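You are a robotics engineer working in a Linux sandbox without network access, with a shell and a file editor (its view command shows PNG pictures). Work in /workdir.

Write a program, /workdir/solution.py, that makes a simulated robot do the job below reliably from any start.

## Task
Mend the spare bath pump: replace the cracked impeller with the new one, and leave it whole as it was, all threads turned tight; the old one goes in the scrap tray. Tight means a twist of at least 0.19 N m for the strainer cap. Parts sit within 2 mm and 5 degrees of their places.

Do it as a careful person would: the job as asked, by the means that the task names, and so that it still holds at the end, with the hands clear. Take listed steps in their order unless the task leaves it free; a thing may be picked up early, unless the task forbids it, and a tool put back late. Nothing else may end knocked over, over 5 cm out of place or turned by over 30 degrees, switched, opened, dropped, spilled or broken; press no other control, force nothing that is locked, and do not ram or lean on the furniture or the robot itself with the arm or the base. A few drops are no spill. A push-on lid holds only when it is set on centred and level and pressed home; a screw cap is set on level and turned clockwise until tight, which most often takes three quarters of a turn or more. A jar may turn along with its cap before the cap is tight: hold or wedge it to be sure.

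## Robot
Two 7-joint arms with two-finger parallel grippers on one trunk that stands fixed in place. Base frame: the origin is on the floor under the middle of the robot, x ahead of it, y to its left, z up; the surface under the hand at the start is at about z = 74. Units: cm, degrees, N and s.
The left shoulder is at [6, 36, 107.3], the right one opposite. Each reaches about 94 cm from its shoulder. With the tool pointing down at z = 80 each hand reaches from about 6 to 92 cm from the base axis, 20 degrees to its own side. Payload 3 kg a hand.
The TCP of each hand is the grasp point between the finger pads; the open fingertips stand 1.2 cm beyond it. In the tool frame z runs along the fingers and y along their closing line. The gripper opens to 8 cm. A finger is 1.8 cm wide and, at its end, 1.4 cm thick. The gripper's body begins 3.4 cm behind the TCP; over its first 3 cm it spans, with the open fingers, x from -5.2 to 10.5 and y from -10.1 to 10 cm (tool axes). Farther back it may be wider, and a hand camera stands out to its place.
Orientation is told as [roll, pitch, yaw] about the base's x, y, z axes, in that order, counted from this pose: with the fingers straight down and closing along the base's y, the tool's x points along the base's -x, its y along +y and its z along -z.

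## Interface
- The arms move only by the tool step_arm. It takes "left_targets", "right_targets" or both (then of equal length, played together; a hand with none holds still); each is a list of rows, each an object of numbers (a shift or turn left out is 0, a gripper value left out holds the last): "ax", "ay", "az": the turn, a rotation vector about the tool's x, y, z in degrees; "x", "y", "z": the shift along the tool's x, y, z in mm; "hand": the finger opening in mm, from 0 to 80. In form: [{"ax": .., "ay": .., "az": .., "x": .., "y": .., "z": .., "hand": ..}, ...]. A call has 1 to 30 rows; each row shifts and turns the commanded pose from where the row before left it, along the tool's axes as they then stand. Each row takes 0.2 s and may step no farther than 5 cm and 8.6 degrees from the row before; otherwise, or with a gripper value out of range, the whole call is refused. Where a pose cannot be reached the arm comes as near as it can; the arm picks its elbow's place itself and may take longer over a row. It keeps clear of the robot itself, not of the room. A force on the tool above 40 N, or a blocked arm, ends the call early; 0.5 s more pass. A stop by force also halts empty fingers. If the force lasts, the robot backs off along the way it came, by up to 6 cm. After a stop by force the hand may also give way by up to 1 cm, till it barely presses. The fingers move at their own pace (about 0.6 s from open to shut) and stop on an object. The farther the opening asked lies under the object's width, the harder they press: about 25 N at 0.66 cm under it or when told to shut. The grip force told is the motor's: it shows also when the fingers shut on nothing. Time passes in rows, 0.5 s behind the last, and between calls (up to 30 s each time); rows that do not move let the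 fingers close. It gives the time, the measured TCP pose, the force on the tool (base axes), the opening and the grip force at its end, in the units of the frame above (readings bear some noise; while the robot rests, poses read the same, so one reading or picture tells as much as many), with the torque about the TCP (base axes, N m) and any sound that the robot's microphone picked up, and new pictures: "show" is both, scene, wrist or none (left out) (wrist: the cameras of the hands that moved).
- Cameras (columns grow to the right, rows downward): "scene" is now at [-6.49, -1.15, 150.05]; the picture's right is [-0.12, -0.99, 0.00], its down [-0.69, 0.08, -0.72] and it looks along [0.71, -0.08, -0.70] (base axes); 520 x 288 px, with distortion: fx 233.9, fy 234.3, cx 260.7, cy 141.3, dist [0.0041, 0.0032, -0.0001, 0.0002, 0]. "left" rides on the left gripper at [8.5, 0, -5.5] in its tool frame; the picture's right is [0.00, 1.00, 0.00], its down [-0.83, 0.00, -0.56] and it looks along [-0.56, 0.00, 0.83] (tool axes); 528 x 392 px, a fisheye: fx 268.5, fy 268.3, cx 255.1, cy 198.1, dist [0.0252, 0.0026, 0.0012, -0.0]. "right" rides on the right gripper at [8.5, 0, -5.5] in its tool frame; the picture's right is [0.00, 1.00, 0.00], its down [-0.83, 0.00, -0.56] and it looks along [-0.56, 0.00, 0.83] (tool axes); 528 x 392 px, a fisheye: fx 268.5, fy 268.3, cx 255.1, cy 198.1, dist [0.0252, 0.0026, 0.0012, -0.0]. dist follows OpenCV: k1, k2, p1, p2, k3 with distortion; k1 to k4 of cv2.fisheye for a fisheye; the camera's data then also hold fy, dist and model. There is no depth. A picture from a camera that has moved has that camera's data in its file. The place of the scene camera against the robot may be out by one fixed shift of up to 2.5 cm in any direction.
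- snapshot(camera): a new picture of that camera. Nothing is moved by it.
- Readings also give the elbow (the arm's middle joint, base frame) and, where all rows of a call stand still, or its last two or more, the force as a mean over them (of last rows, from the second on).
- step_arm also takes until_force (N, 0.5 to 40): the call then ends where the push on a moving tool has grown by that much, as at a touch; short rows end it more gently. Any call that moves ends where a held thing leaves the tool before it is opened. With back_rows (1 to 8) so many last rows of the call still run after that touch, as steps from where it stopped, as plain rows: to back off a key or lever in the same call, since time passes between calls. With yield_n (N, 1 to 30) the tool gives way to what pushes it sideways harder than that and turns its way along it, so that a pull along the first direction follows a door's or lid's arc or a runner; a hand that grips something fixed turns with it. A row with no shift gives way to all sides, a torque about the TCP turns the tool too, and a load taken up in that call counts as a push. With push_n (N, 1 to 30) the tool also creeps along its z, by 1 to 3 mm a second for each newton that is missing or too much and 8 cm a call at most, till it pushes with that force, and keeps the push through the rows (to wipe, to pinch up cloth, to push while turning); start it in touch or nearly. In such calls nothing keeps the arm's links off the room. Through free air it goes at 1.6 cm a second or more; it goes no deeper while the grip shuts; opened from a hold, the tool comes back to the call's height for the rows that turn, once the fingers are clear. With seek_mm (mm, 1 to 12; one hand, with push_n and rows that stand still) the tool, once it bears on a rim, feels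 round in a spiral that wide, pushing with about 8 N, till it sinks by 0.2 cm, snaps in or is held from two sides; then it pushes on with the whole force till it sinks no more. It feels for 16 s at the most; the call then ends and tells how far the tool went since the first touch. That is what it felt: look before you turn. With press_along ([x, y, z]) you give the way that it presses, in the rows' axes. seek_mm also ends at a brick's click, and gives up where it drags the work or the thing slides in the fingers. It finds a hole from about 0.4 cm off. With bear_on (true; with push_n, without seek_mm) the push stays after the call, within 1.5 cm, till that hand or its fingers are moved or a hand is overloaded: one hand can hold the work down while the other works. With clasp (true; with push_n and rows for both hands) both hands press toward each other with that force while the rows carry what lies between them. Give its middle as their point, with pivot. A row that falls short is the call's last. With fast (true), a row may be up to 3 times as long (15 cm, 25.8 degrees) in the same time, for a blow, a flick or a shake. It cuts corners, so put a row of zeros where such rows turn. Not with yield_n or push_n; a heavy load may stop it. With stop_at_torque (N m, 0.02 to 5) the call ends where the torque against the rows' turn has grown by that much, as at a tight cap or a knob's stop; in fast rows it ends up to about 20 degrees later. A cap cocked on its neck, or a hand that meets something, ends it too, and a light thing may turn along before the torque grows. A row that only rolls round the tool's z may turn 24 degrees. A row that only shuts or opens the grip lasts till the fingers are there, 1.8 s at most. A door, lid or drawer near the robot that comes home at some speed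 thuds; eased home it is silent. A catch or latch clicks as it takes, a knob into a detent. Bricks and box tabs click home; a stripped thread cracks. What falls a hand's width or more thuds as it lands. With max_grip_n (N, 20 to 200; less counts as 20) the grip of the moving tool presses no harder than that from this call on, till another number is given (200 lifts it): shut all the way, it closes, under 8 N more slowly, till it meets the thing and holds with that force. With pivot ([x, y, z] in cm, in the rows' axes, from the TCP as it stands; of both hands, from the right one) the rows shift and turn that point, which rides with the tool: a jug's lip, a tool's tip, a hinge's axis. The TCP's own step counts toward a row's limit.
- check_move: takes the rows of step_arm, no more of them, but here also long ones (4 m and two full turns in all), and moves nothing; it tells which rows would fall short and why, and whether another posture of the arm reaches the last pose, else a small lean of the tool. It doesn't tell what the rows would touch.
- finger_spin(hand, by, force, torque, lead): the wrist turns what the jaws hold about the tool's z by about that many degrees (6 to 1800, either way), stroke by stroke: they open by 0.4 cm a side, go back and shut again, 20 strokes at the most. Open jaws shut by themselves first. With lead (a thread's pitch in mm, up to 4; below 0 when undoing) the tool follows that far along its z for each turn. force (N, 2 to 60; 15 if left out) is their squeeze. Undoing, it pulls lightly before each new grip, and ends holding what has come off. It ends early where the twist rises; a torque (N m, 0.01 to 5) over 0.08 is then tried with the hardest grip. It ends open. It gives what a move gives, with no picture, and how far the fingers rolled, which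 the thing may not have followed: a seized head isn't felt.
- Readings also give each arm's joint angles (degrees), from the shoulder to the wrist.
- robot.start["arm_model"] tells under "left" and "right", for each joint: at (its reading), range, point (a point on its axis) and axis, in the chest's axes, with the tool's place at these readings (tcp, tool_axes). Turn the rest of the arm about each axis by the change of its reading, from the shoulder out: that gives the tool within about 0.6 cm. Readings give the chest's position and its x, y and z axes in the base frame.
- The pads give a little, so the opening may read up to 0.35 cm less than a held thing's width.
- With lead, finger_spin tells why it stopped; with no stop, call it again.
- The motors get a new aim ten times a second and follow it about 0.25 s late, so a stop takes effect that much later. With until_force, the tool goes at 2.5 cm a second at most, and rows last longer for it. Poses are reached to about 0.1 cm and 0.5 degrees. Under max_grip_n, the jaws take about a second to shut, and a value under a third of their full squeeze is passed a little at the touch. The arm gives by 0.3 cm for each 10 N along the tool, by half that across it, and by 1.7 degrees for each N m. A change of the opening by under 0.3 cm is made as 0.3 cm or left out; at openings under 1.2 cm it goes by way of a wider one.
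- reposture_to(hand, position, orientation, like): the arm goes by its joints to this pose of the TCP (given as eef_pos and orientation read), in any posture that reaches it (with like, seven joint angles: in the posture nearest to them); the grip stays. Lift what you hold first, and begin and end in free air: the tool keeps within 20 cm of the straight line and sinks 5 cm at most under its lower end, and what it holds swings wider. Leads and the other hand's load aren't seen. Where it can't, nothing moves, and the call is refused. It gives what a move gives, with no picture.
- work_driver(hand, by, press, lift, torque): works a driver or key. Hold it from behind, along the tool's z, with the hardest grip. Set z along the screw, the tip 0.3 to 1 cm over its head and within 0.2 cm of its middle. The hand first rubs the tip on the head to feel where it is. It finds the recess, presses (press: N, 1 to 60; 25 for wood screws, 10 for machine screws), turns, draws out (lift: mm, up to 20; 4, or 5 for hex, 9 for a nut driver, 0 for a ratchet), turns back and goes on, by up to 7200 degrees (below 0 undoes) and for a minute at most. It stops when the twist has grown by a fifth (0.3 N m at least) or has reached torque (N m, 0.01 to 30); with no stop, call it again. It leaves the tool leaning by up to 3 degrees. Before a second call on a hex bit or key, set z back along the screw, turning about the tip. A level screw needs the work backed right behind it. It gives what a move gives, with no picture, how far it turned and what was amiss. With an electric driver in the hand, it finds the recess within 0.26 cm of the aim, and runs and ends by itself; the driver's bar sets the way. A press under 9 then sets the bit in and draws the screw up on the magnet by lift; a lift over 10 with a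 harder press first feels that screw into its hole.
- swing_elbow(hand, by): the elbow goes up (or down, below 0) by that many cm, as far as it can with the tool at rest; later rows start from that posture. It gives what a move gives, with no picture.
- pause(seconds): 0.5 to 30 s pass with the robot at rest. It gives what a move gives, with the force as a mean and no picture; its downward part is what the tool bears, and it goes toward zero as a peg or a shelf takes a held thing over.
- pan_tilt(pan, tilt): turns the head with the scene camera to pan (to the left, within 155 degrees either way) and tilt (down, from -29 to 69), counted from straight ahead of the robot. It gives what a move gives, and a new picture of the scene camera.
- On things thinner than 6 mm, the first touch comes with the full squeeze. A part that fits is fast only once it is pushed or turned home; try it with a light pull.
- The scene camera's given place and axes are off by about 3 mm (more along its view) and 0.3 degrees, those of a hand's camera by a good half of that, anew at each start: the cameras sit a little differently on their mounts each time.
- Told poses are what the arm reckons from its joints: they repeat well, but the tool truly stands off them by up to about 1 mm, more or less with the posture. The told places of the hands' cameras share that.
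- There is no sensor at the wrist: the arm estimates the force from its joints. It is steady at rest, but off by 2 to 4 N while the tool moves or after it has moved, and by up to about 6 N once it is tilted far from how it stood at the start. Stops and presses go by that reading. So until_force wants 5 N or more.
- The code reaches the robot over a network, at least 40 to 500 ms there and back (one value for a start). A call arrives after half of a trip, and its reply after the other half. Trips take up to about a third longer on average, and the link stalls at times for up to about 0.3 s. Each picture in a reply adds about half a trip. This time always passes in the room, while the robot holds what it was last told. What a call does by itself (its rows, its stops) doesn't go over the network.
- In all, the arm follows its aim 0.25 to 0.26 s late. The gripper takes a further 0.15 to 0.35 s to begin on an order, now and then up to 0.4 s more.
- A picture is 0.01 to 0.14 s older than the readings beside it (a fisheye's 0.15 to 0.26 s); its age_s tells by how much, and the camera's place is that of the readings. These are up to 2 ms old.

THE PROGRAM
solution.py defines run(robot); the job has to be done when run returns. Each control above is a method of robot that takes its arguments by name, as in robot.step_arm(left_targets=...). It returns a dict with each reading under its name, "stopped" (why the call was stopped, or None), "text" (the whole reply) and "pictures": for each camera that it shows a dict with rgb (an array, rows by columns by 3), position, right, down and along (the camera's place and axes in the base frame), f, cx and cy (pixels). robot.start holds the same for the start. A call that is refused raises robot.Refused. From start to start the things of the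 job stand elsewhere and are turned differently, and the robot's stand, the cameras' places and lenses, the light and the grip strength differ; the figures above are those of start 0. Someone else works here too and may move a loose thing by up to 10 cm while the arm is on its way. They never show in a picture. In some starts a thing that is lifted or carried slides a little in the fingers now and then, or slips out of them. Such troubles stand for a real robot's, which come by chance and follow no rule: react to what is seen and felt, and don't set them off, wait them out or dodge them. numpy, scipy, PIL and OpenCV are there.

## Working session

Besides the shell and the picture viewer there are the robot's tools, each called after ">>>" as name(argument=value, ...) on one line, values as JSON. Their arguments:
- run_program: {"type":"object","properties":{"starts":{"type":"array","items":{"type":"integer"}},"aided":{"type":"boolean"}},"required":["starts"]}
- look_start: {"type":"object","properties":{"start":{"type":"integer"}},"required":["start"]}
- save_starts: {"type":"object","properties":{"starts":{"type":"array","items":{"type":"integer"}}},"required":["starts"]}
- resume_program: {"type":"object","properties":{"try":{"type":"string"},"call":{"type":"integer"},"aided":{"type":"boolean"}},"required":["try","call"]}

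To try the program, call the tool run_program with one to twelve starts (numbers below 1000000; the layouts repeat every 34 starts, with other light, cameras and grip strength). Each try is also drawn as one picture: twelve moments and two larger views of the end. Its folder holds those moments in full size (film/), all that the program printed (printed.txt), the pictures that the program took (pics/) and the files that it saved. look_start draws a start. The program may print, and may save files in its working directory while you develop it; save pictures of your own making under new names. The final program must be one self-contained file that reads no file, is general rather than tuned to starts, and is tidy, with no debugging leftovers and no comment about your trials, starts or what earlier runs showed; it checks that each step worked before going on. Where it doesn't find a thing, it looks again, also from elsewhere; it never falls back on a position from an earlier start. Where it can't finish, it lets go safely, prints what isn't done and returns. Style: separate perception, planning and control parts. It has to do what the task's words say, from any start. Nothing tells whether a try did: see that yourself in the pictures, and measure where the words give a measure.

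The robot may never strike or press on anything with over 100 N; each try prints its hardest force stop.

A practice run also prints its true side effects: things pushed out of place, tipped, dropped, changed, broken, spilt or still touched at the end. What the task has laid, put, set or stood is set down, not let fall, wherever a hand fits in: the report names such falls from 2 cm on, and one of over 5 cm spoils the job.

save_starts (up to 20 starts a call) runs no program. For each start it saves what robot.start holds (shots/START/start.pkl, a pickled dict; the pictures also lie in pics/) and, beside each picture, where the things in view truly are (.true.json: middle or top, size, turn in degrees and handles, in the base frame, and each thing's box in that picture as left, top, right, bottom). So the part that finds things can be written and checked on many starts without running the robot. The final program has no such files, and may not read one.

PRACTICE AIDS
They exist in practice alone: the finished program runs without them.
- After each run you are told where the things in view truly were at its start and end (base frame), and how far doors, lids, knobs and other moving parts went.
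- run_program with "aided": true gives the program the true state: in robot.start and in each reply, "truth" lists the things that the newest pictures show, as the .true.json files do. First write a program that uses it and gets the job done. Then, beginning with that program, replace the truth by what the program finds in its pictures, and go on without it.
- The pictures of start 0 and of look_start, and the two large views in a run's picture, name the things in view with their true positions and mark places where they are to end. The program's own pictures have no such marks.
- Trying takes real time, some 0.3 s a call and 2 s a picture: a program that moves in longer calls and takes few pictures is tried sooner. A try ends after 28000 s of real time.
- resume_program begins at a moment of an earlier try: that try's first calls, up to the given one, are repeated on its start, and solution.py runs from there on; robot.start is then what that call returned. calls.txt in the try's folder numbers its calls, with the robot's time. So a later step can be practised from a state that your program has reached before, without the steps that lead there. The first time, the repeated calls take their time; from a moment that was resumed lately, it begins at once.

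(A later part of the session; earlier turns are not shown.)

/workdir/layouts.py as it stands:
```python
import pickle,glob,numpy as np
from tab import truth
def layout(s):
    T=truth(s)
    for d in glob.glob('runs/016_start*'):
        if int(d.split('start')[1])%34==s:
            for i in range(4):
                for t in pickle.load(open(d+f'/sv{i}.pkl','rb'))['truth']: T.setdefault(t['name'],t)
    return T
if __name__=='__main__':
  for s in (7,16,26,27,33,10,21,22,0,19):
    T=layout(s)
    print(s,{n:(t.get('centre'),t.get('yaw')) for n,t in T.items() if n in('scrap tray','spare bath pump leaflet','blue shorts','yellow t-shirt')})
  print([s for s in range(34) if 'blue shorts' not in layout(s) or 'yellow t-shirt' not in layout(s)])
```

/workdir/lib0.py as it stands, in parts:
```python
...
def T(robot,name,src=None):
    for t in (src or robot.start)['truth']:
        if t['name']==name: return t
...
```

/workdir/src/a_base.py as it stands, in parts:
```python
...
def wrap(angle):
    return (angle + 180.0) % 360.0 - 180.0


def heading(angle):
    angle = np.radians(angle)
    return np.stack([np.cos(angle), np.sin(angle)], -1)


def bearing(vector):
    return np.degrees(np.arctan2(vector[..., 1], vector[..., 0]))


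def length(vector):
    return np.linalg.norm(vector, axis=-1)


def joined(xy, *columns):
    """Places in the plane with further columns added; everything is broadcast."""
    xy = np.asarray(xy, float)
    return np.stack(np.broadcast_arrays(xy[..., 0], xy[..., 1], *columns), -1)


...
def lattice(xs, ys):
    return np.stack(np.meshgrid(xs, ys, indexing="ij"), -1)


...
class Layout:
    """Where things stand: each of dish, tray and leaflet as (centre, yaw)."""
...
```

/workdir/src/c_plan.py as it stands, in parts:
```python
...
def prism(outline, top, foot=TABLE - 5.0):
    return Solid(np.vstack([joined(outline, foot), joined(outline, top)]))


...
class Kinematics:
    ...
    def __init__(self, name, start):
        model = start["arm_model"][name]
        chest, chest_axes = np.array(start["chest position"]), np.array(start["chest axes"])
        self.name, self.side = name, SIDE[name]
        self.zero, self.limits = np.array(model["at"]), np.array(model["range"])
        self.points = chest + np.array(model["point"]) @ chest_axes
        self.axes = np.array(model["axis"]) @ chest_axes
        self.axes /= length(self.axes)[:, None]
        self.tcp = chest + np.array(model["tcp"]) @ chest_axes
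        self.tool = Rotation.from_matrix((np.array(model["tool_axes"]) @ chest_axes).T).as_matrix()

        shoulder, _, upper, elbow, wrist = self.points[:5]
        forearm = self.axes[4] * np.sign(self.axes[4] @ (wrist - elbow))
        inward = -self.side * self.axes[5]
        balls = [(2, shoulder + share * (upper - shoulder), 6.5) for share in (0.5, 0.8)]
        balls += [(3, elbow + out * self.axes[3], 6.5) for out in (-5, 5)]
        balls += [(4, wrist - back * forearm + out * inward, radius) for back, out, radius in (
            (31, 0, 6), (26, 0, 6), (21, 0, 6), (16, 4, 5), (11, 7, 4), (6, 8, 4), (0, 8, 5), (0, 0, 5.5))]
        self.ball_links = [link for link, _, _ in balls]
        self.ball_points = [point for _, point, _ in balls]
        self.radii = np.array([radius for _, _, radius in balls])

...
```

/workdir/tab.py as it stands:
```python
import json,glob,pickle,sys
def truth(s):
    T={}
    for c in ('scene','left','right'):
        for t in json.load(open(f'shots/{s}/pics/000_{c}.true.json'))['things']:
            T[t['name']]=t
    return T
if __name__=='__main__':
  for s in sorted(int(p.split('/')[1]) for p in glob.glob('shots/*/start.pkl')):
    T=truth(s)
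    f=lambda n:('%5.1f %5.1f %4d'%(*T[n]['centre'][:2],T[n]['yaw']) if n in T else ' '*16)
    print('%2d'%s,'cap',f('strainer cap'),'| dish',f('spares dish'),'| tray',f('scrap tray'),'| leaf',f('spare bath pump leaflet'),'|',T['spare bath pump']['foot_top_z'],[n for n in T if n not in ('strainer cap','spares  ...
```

View /workdir/view/a.png

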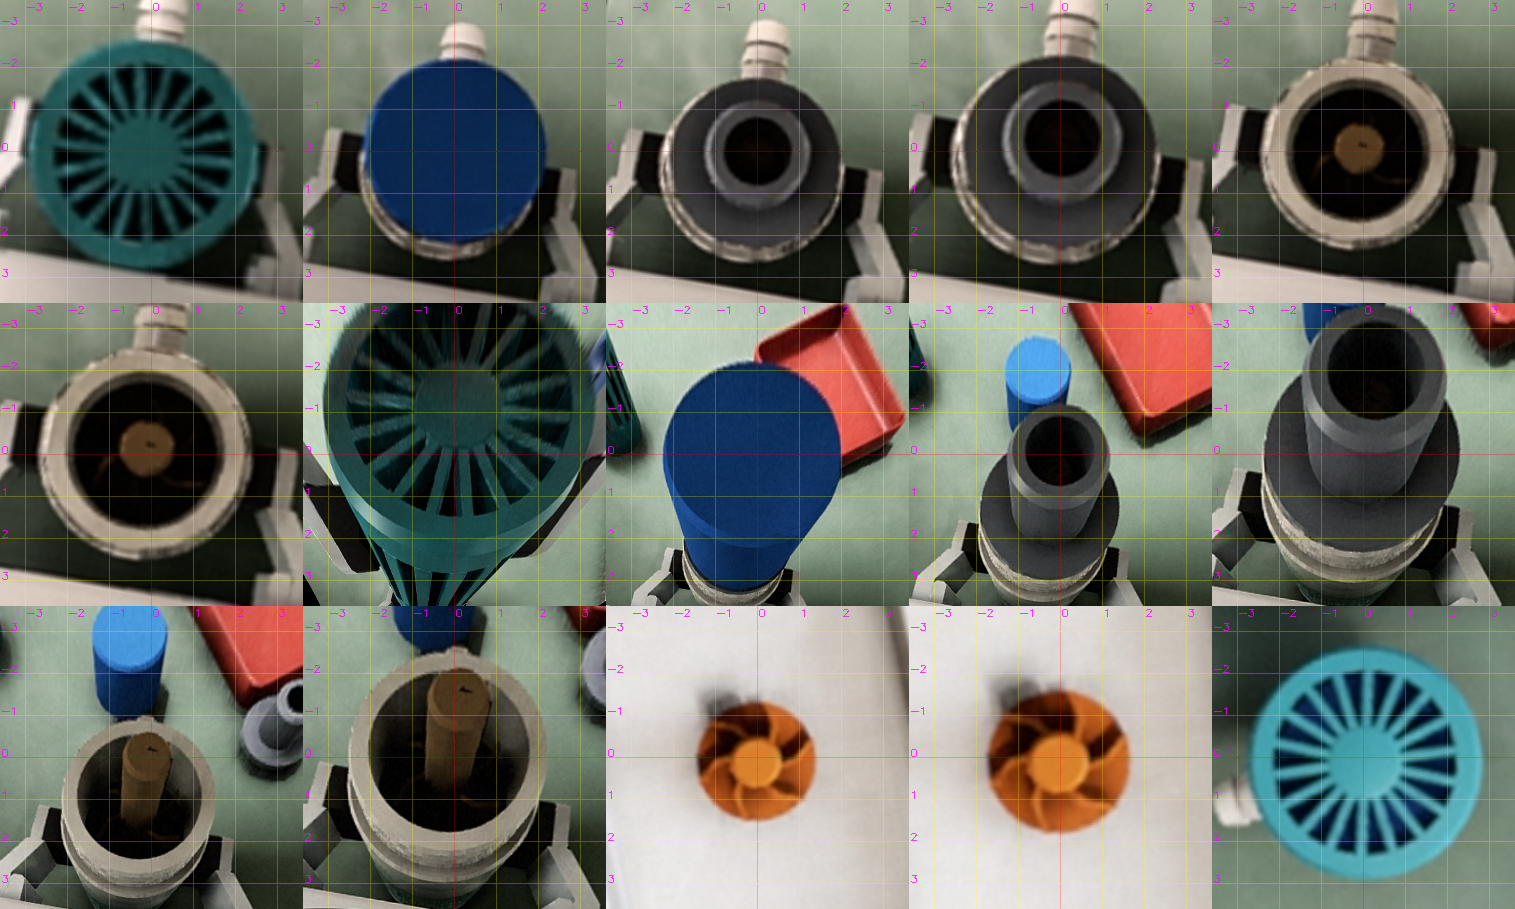

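```bash
cd /workdir; cat > src/b_see.py <<'EOF'


# ======================================================================================================
# Perception
# ======================================================================================================

class View:
    """A hand camera's picture, as logarithms of the light in each colour against that of the green table."""

    def __init__(self, picture):
        self.picture = picture
        self.eye = np.array(picture["position"])
        light = np.log(picture["rgb"].astype(np.float32) + 10.0)
        rows, columns = np.indices(light.shape[:2])
        down, aside = rows - picture["cy"], np.abs(columns - picture["cx"])
        own_hand = (down > 140) | ((down > 50) & (aside > 80) & (aside < 100 + 1.2 * down))
        self.unhidden = (~own_hand & (np.hypot(down, aside) < 290)).astype(np.float32)
        red, blue = tints(light)
        table = (self.unhidden > 0) & (red < -0.03) & (red > -0.5) & (np.abs(blue) < 0.35)
        if table.mean() > 0.05:
            light -= np.median(light[table][:, 1]) + np.float32([np.median(red[table]), 0, np.median(blue[table])])
        self.light = light

    def project(self, points):
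        camera = self.picture
        x, y, z = ((points - self.eye) @ np.array(camera[axis]) for axis in ("right", "down", "along"))
        off_axis = np.maximum(np.hypot(x, y), 1e-9)
        angle = np.arctan2(off_axis, z)
        scale = angle * np.polyval([*camera["dist"][3::-1], 1.0], angle ** 2) / off_axis
        return (np.float32(camera["f"] * x * scale + camera["cx"]), np.float32(camera["fy"] * y * scale + camera["cy"]))

    def sample(self, points):
        """The light at a sheet of points, and whether each is in plain sight."""
        columns, rows = self.project(points)
        return (cv2.remap(self.light, columns, rows, cv2.INTER_CUBIC, borderMode=cv2.BORDER_REPLICATE),
                cv2.remap(self.unhidden, columns, rows, cv2.INTER_NEAREST))


def tints(light):
    return light[..., 0] - light[..., 1], light[..., 2] - light[..., 1]


def over(value, edge, softness=0.1):
    return np.clip(0.5 + (value - edge) / softness, 0.0, 1.0)


def looks(colour, light):
    """How well light fits a colour, from 0 to 1."""
    red, blue = tints(light)
    if colour == "white":
        return np.clip(np.minimum(light[..., 0], light[..., 2]) + 0.1, 0.0, 0.8) / 0.8
    if colour == "red":
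        return np.clip(red / 0.7, 0.0, 1.0) * over(blue, -0.22)
    if colour == "teal":
        return over(-red, 0.2, 0.2) * over(0.42, blue)
    if colour == "blue":
        return over(-red, 0.1) * over(blue, 0.36)
    if colour == "orange":
        return over(red, 0.55, 0.2) * over(-blue, 0.3, 0.2)
    if colour == "brown":
        return over(red, 0.27) * over(0.7, red, 0.2) * over(-blue, 0.03)
    if colour == "grey":
        return over(red, 0.0) * over(0.27, red) * over(blue, 0.05) * over(0.35, blue) * over(0.1, light[..., 1], 0.3)
    return np.maximum(over(-blue, 0.4) * over(red, 0.1), over(blue, 0.35) * over(red, -0.3))    # cloth


def correlate(image, kernel):
    return cv2.filter2D(np.float32(image), -1, np.float32(kernel), borderType=cv2.BORDER_CONSTANT)


def offsets(half, cell):
    steps = np.arange(-round(half / cell), round(half / cell) + 1) * cell
    return lattice(steps, steps)


class Chart:
    """What several views together show on level planes over the table."""

    CELL = 0.4

    def __init__(self, views):
        self.views = views
        self.grid = lattice(np.arange(22.0, 115.0, self.CELL), np.arange(-72.0, 72.0, self.CELL))

    def colour(self, colour, z):
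        total, weights = 0.0, 1e-3
        points = joined(self.grid, z)
        for view in self.views:
            light, seen = view.sample(points)
            weight = cv2.blur(seen, (5, 5)) * seen * ((view.eye[2] - z) / length(points - view.eye)) ** 3
            total, weights = total + weight * looks(colour, light), weights + weight
        return total / weights

    def best(self, scores, allowed):
        scores = np.where(allowed, scores, -1.0)
        index = np.unravel_index(scores.argmax(), scores.shape)
        return float(scores[index]), self.grid[index]

    def match(self, image, pattern, half, yaws, allowed):
        """The best (score, centre, yaw) for a pattern given as a function of its own two coordinates."""
        around, results = offsets(half, self.CELL), []
        for yaw in yaws:
            kernel = pattern(around @ heading(yaw), around @ heading(yaw + 90))
            results.append((*self.best(correlate(image, kernel / kernel[kernel > 0].sum()), allowed(yaw)), yaw))
        return max(results, key=lambda result: result[0])

    def spot(self, colour, z, radius, allowed):
        disc = length(offsets(radius, self.CELL)) <= radius
        return self.best(correlate(self.colour(colour, z), disc / disc.sum()), allowed)

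    def leaflet(self):
        def foot(ahead, aside):
            edge = np.clip(-ahead / self.CELL, -1, 1) * over(2.0, np.abs(ahead), self.CELL)
            return edge * (2 * over(LEAFLET_WIDTH / 2, np.abs(aside), self.CELL) - 1) * (np.abs(aside) < 25)

        def faces_the_table(yaw):
            return ((np.array([68.0, 0.0]) - self.grid) @ heading(yaw) > 0) & (np.abs(self.grid[..., 1]) < 35)

        white = self.colour("white", TABLE)
        yaws = np.concatenate([np.arange(-36, 37, 2), np.arange(144, 217, 2)])
        score, centre, yaw = self.match(white, foot, 26, yaws, faces_the_table)
        return (centre, yaw) if score > 0.08 else None

    def dish(self, colour, allowed):
        def rim(along, across):
            outside = np.maximum(np.abs(along) - DISH_SIZE[0] / 2, np.abs(across) - DISH_SIZE[1] / 2)
            kernel = np.clip(-outside / self.CELL, -1, 1) * (np.abs(outside + 0.5) < 2.5)
            return np.where(kernel > 0, kernel, kernel * kernel[kernel > 0].sum() / -kernel[kernel < 0].sum())

        score, centre, yaw = self.match(self.colour(colour, TABLE + 1.0), rim, 11, range(0, 180, 4), lambda _: allowed)
        return (centre, yaw) if score > 0.15 else None

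    def heaps(self):
        cloth = cv2.morphologyEx(np.uint8(self.colour("cloth", TABLE + 2.0) > 0.4), cv2.MORPH_OPEN, np.ones((7, 7)))
        contours, _ = cv2.findContours(cloth, cv2.RETR_EXTERNAL, cv2.CHAIN_APPROX_SIMPLE)
        outlines = [cv2.approxPolyDP(cv2.convexHull(c), 2, True)[:, 0] for c in contours
                    if cv2.contourArea(c) * self.CELL ** 2 > 50]
        return [self.grid[outline[:, 1], outline[:, 0]] for outline in outlines]

    def clear_of(self, leaflet, heaps):
        """Where neither the leaflet with its pictures of the parts nor a heap of clothes shows."""
        clear = (np.abs(self.grid[..., 1]) < 55) & (self.grid[..., 0] > 35) & (self.grid[..., 0] < 98)
        if leaflet:
            away = self.grid - leaflet[0]
            ahead, aside = away @ heading(leaflet[1]), np.abs(away @ heading(leaflet[1] + 90))
            clear &= (ahead > 3.0) | (aside > LEAFLET_WIDTH / 2 + 5 - ahead)
        for outline in heaps:
            clear &= prism(outline, TABLE + 1).distance(joined(self.grid, TABLE - 2)) > 1.0
        return clear


def read_layout(views):
    """Everything that the overview shows; what it does not show stays None."""
    chart, layout = Chart(views), Layout()
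    layout.leaflet, layout.heaps = chart.leaflet(), chart.heaps()
    clear = chart.clear_of(layout.leaflet, layout.heaps)
    layout.dish, layout.tray = chart.dish("white", clear), chart.dish("red", clear)
    score, place = chart.spot("teal", TABLE + PUMP.height, 2.5, clear)
    if score > 0.2:
        layout.pump = place
    score, place = chart.spot("orange", TABLE + 1.2, 1.5, clear)
    if score > 0.2:
        layout.parts[NEW] = place
    return layout


@dataclass(frozen=True)
class Shape:
    """How a round thing shows from above. Heights count from its foot."""
    rings: tuple          # (height, radius, weight) of each round edge
    colour: str = None
    patch: tuple = None   # (height, inner radius, outer radius) of where it has that colour
    spokes: tuple = None  # the same, of where its edges run outward


IMPELLER_RINGS = ((0.25, 1.68, 2), (3.0, 0.58, 1))
CAP_RINGS = ((4.3, 2.8, 1),)
SHAPES = {
    PUMP: Shape(((11.3, 2.8, 1),), "teal", (11.6, 2.2, 2.6), (11.6, 1.1, 2.0)),
    CAP: Shape(((4.3, 2.8, 1),), "teal", (4.6, 2.2, 2.6), (4.6, 1.1, 2.0)),
    FILTER: Shape(((2.5, 2.22, 1),), "blue", (2.6, 0.0, 2.0)),
    COVER: Shape(((0.9, 2.35, 1), (2.6, 0.83, 1)), "grey", (0.9, 1.4, 2.2)),
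    OLD: Shape(IMPELLER_RINGS, "brown", (3.0, 0.0, 0.5)),
    NEW: Shape(IMPELLER_RINGS, "orange", (1.5, 0.0, 1.2)),
}
NECK = Shape(((8.2, 1.83, 1),))
FINE = 0.06


def edge_directions(view, points):
    """Edges on a level sheet of points: complex numbers up to size 1, at twice the angle of the edge's normal."""
    light = cv2.GaussianBlur(view.sample(points)[0], (0, 0), 0.9)
    slope = cv2.Sobel(light, cv2.CV_32F, 0, 1) + 1j * cv2.Sobel(light, cv2.CV_32F, 1, 0)
    strength = np.float32((np.abs(slope) ** 2).sum(-1))
    return (slope ** 2).sum(-1) / (cv2.dilate(strength, np.ones((5, 5))) + 0.25 ** 2)


def find_round(view, shape, foot, around, reach):
    """The centre, within `reach` of `around`, where a shape with its foot at that height fits best, and the fit."""
    nearby = offsets(3.0, FINE)
    distance, twice = length(nearby), np.exp(2j * np.radians(bearing(nearby)))
    grid = around + offsets(reach + 3.1, FINE)

    def roundness(height, zone):
        edges, kernel = edge_directions(view, joined(grid, foot + height)), twice * zone / zone.sum()
        return correlate(edges.real, kernel.real) + correlate(edges.imag, kernel.imag)

    terms = [(weight, roundness(height, np.exp(-0.5 * ((distance - radius) / 0.05) ** 2)))
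             for height, radius, weight in shape.rings]
    if shape.spokes:
        height, inner, outer = shape.spokes
        terms.append((2, -roundness(height, (distance > inner) & (distance < outer))))
    fit = sum(weight * term for weight, term in terms) / sum(weight for weight, _ in terms)
    if shape.colour:
        height, inner, outer = shape.patch
        zone = (distance >= inner) & (distance < outer)
        share = correlate(looks(shape.colour, view.sample(joined(grid, foot + height))[0]), zone / zone.sum())
        fit = fit * np.clip(share / 0.4, 0.0, 1.0)
    fit = np.where(length(grid - around) <= reach, fit, 0.0)
    i, j = np.unravel_index(fit.argmax(), fit.shape)
    if fit[i, j] <= 0:
        return around, 0.0
    peak = np.s_[i - 3:i + 4, j - 3:j + 4]
    weights = np.maximum(fit[peak] - 0.8 * fit[i, j], 0.0)
    return (grid[peak] * weights[..., None]).sum((0, 1)) / weights.sum(), float(fit[i, j])


def find_barb(views, centre):
    """The direction of the hose barb, which shows as a pale stub beside the cap, and how plainly it shows."""
    directions = np.arange(0.0, 360.0, 2.0)
    total, weights = 0.0, 0.3
    for view in views:
        strips = []
        for aside in (-1.15, -0.95, -0.25, 0.0, 0.25, 0.95, 1.15):
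            places = (centre + np.linspace(3.5, 4.7, 7)[:, None] * heading(directions)[:, None]
                      + aside * heading(directions + 90)[:, None])
            light, seen = view.sample(joined(places, BARB_HEIGHT + 0.2))
            for z in np.linspace(BARB_HEIGHT - 6.0, TABLE + PUMP.height, 12):
                on_ray = places + (view.eye[:2] - places) * (z - BARB_HEIGHT) / (view.eye[2] - BARB_HEIGHT)
                seen = seen * (length(on_ray - centre) > PUMP.radius + 0.15)
            strips.append((np.clip(tints(light)[0], -0.1, 0.3) + 0.25 * light[..., 1], seen))
        pale, seen = np.array([strip[0] for strip in strips]), np.prod([strip[1] for strip in strips], 0)
        contrast = pale[2:5].mean(0) - np.maximum(pale[:2].mean(0), pale[5:].mean(0))
        weight = seen * (20.0 / length(view.eye - joined(centre, BARB_HEIGHT))) ** 2
        total, weights = total + (weight * np.clip(contrast, -0.05, 0.3)).sum(1), weights + weight.sum(1)
    score = total / weights
    score = sum(np.roll(score, k) for k in range(-2, 3)) / 5
    return float(directions[score.argmax()]), float(score.max())
EOF
cat > dev.py <<'EOF'
import pickle,time,sys,glob
for f in sorted(glob.glob('/workdir/src/[a-d]_*.py')): exec(compile(open(f).read(),f,'exec'))
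np.set_printoptions(suppress=True,precision=2,linewidth=220)
load=lambda f:pickle.load(open(f,'rb'))
EOF
cat > p3.py <<'EOF'
from dev import *
from layouts import layout
for k in (0,1,6,8,10,16,19,21,22,27,39,59):
    d=f'runs/016_start{k}/';T=layout(k%34);c=lambda n:np.array(T[n]['centre'][:2])
    V=[View(load(d+f'sv{i}.pkl')) for i in range(4)]
    t0=time.time();L=read_layout(V);t1=time.time()-t0
    s='%2d %.1fs'%(k,t1)
    n='spare bath pump leaflet'
    if L.leaflet and n in T: f=T[n]['yaw']-90; s+=' leaf %s %3d'%(L.leaflet[0]-c(n)-9.65*heading(f),wrap(L.leaflet[1]-f))
    else: s+=' leaf %s'%(L.leaflet,)
    for b,n in ((L.dish,'spares dish'),(L.tray,'scrap tray')): s+=' | %s %3d'%(b[0]-c(n),wrap(2*(b[1]-T[n]['yaw']))/2) if b else ' | None'
    s+=' | pump %s'%(L.pump-c('strainer cap') if L.pump is not None else None)+' imp %s'%(L.parts[NEW]-c('new impeller') if NEW in L.parts else None)
    print(s,[h.mean(0).round().tolist() for h in L.heaps])
    C=[View(load(d+f'cap{i}.pkl')) for i in range(2)]; s='      '
    for v in C:
        p,sc=find_round(v,SHAPES[PUMP],TABLE,c('strainer cap')+[2,1],11); s+=' %s %.2f'%(p-c('strainer cap'),sc)
    p0=find_round(C[0],SHAPES[PUMP],TABLE,c('strainer cap'),1)[0]
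    for vs in (C[:1],C,V,V+C):
        b,sc=find_barb(vs,p0); s+=' b %4d %.2f'%(wrap(b-T['spare bath pump']['yaw']-90),sc)
    pic=load(d+'imp0.pkl');ci=np.array([t for t in pic['truth'] if t['name']=='new impeller'][0]['centre'][:2])
    t0=time.time();p,sc=find_round(View(pic),SHAPES[NEW],DISH_FLOOR,c('new impeller'),11); s+=' imp %s %.2f %.1fs'%(p-ci,sc,time.time()-t0)
    print(s)
for f,shape,foot,n in (('007_start7/w0',SHAPES[PUMP],74,'strainer cap'),('009_start7/w3',SHAPES[FILTER],82.5,'pump filter'),('010_start7/w2',SHAPES[COVER],81.6,'pump cover'),('011_start7/w0',SHAPES[OLD],80.6,'cracked impeller'),('011_start7/w0',NECK,74,'cracked impeller'),('011_start7/w4',NECK,74,None),('007_start7/h0',SHAPES[PUMP],74,'strainer cap'),('009_start7/h3',SHAPES[FILTER],82.5,'pump filter'),('010_start7/h2',SHAPES[COVER],81.6,'pump cover'),('011_start7/h0',SHAPES[OLD],80.6,'cracked impeller'),('011_start7/h0',NECK,74,'cracked impeller'),('011_start7/h0',SHAPES[COVER],74,'pump cover'),('011_start7/h0',SHAPES[FILTER],74,'pump filter'),('011_start7/h0',SHAPES[CAP],74,'strainer cap')):
    pic=load(f'runs/{f}.pkl')
    if n: c=np.array([t for t in pic['truth'] if t['name']==n][0]['centre'][:2])
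    p,sc=find_round(View(pic),shape,foot,c+[.3,.2],2); print(f,n,p-c,'%.2f'%sc)
EOF
python3 p3.py
```

```text
 0 1.3s leaf [-0.4  -1.13]  -1 | [-0.3 -0.2]  -1 | [-0.4 -0.3]  -1 | pump [-0.5 -0.4] imp [-0.3 -0.6] [[42.0, -56.0], [42.0, 26.0]]
       [-0.07  0.25] 0.48 [-0.1   0.07] 0.44 b    1 0.16 b   -1 0.18 b    7 0.10 b    1 0.13 imp [ 0.13 -0.17] 0.50 0.2s
 1 1.2s leaf [-0.05 -0.23]  -1 | [-0.3  0.6]  -3 | [-0.2  0.3]   1 | pump [-0.8  0.1] imp [-0.3 -0.2] [[51.0, 44.0], [52.0, -38.0]]
       [0.22 0.13] 0.45 [0.2  0.07] 0.43 b    0 0.20 b    0 0.15 b    6 0.05 b    0 0.13 imp [0.03 0.05] 0.51 0.2s
 6 1.2s leaf [0.06 0.01]   1 | [-0.3  0.4]   2 | [-0.2 -0.1]   1 | pump [-0.4 -0.2] imp [-0.3 -0.4] [[48.0, -34.0], [46.0, 47.0]]
       [ 0.16 -0.23] 0.41 [0.07 0.1 ] 0.37 b    1 0.21 b   -1 0.23 b    1 0.10 b    1 0.18 imp [ 0.18 -0.23] 0.51 0.1s
 8 1.2s leaf [-0.24 -0.41]  -1 | [-0.1 -0.1]   1 | [-0.5  0. ]   0 | pump [-0.5 -0.2] imp [-0.5 -0.5] [[47.0, 31.0], [47.0, -50.0]]
       [-0.34  0.19] 0.50 [-0.34  0.15] 0.45 b    0 0.20 b   -2 0.14 b   10 0.06 b    0 0.10 imp [0.03 0.02] 0.44 0.2s
10 1.2s leaf [ 0.04 -0.57]   0 | [-0.3  0. ]  -3 | [-0.1 -0.4]   0 | pump [-0.  -0.3] imp [-0.3  0. ] [[53.0, -40.0], [51.0, 43.0]]
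       [ 0.06 -0.14] 0.50 [ 0.02 -0.02] 0.41 b    0 0.20 b    0 0.23 b   -2 0.04 b    0 0.21 imp [-0.04 -0.1 ] 0.56 0.1s
16 1.2s leaf [ 0.33 -0.39]   1 | [ 0.3 -0.2]   1 | [ 0.1 -0.3]   0 | pump [ 0.1 -0.7] imp [-0.1 -0.2] [[90.0, -35.0], [93.0, 51.0]]
       [-0.19 -0.18] 0.48 [-0.17 -0.12] 0.44 b    2 0.21 b    2 0.23 b    2 0.11 b    2 0.18 imp [-0.2  -0.13] 0.49 0.1s
19 1.3s leaf [-0.05 -0.4 ]   0 | [-0.1  0.5]  -2 | [-0.   0.1]  -1 | pump [0.4 0.3] imp [-0.1  0.1] [[44.0, -56.0], [41.0, 28.0]]
       [0.1 0. ] 0.47 [ 0.06 -0.15] 0.43 b   -1 0.24 b   -1 0.26 b    3 0.02 b   -1 0.22 imp [-0.16 -0.15] 0.53 0.2s
21 1.2s leaf [-0.07 -0.36]   1 | [-0.1  0.2]  -2 | [-0.  -0.2]   1 | pump [-2.9  1.1] imp [-0.5 -0.2] [[50.0, 29.0], [52.0, -53.0]]
       [ 0.02 -0.09] 0.47 [ 0.   -0.18] 0.44 b    0 0.19 b    2 0.10 b  -70 0.00 b    2 0.10 imp [ 0.04 -0.11] 0.40 0.1s
22 1.2s leaf [ 0.25 -0.17]  -1 | [-0.4 -0.4]  -3 | [-0.2 -0.2]   0 | pump [-0.5  0. ] imp [-0.4 -0.4] [[52.0, -48.0], [53.0, 31.0]]
       [-0.04  0.02] 0.47 [-0.07  0.06] 0.39 b   -1 0.21 b   -1 0.22 b    9 0.03 b   -1 0.21 imp [-0.13 -0.19] 0.55 0.2s
27 1.3s leaf (array([92.8,  3.6]), np.int64(180)) | [-0.1  0.2]  -1 | [ 0.3 -0.3]   1 | pump [-0.6  0.2] imp [-0.5  0.2] [[97.0, -35.0], [98.0, 45.0]]
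       [ 0.17 -0.01] 0.47 [0.2  0.06] 0.43 b    0 0.23 b    0 0.25 b   -8 0.10 b    0 0.21 imp [ 0.09 -0.02] 0.53 0.2s
39 1.2s leaf [0.16 0.06]   0 | [ 0.2 -0.1]  -1 | [0.1 0.2]   0 | pump [0.1 0. ] imp [-0.2 -0.1] [[53.0, -40.0], [52.0, 42.0]]
       [0.19 0.03] 0.43 [ 0.18 -0.12] 0.36 b    1 0.25 b    3 0.26 b    1 0.09 b    3 0.24 imp [0.21 0.03] 0.44 0.2s
59 1.2s leaf [ 0.06 -0.06]   0 | [0.3 0.1]   1 | [-0.  -0.2]  -1 | pump [ 0.2 -0.4] imp [-0.1 -0.3] [[43.0, -33.0], [42.0, 45.0]]
       [0.34 0.09] 0.48 [0.29 0.2 ] 0.43 b    0 0.21 b    2 0.24 b    2 0.16 b    2 0.23 imp [0.23 0.16] 0.59 0.2s
007_start7/w0 strainer cap [-0.21 -0.1 ] 0.42
009_start7/w3 pump filter [ 0.03 -0.  ] 0.50
010_start7/w2 pump cover [ 0.01 -0.02] 0.44
011_start7/w0 cracked impeller [-0.05  0.1 ] 0.31
011_start7/w0 cracked impeller [-0.16  0.15] 0.58
011_start7/w4 None [-0.14  0.07] 0.53
007_start7/h0 strainer cap [-0.13 -0.44] 0.19
009_start7/h3 pump filter [-0.1   0.12] 0.49
010_start7/h2 pump cover [-0.03  0.07] 0.45
011_start7/h0 cracked impeller [-0.24 -0.99] 0.17
011_start7/h0 cracked impeller [-0.13  0.13] 0.39
011_start7/h0 pump cover [-0.14  0.09] 0.45
011_start7/h0 pump filter [-0.05  0.03] 0.60
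011_start7/h0 strainer cap [-0.06  0.1 ] 0.26
```

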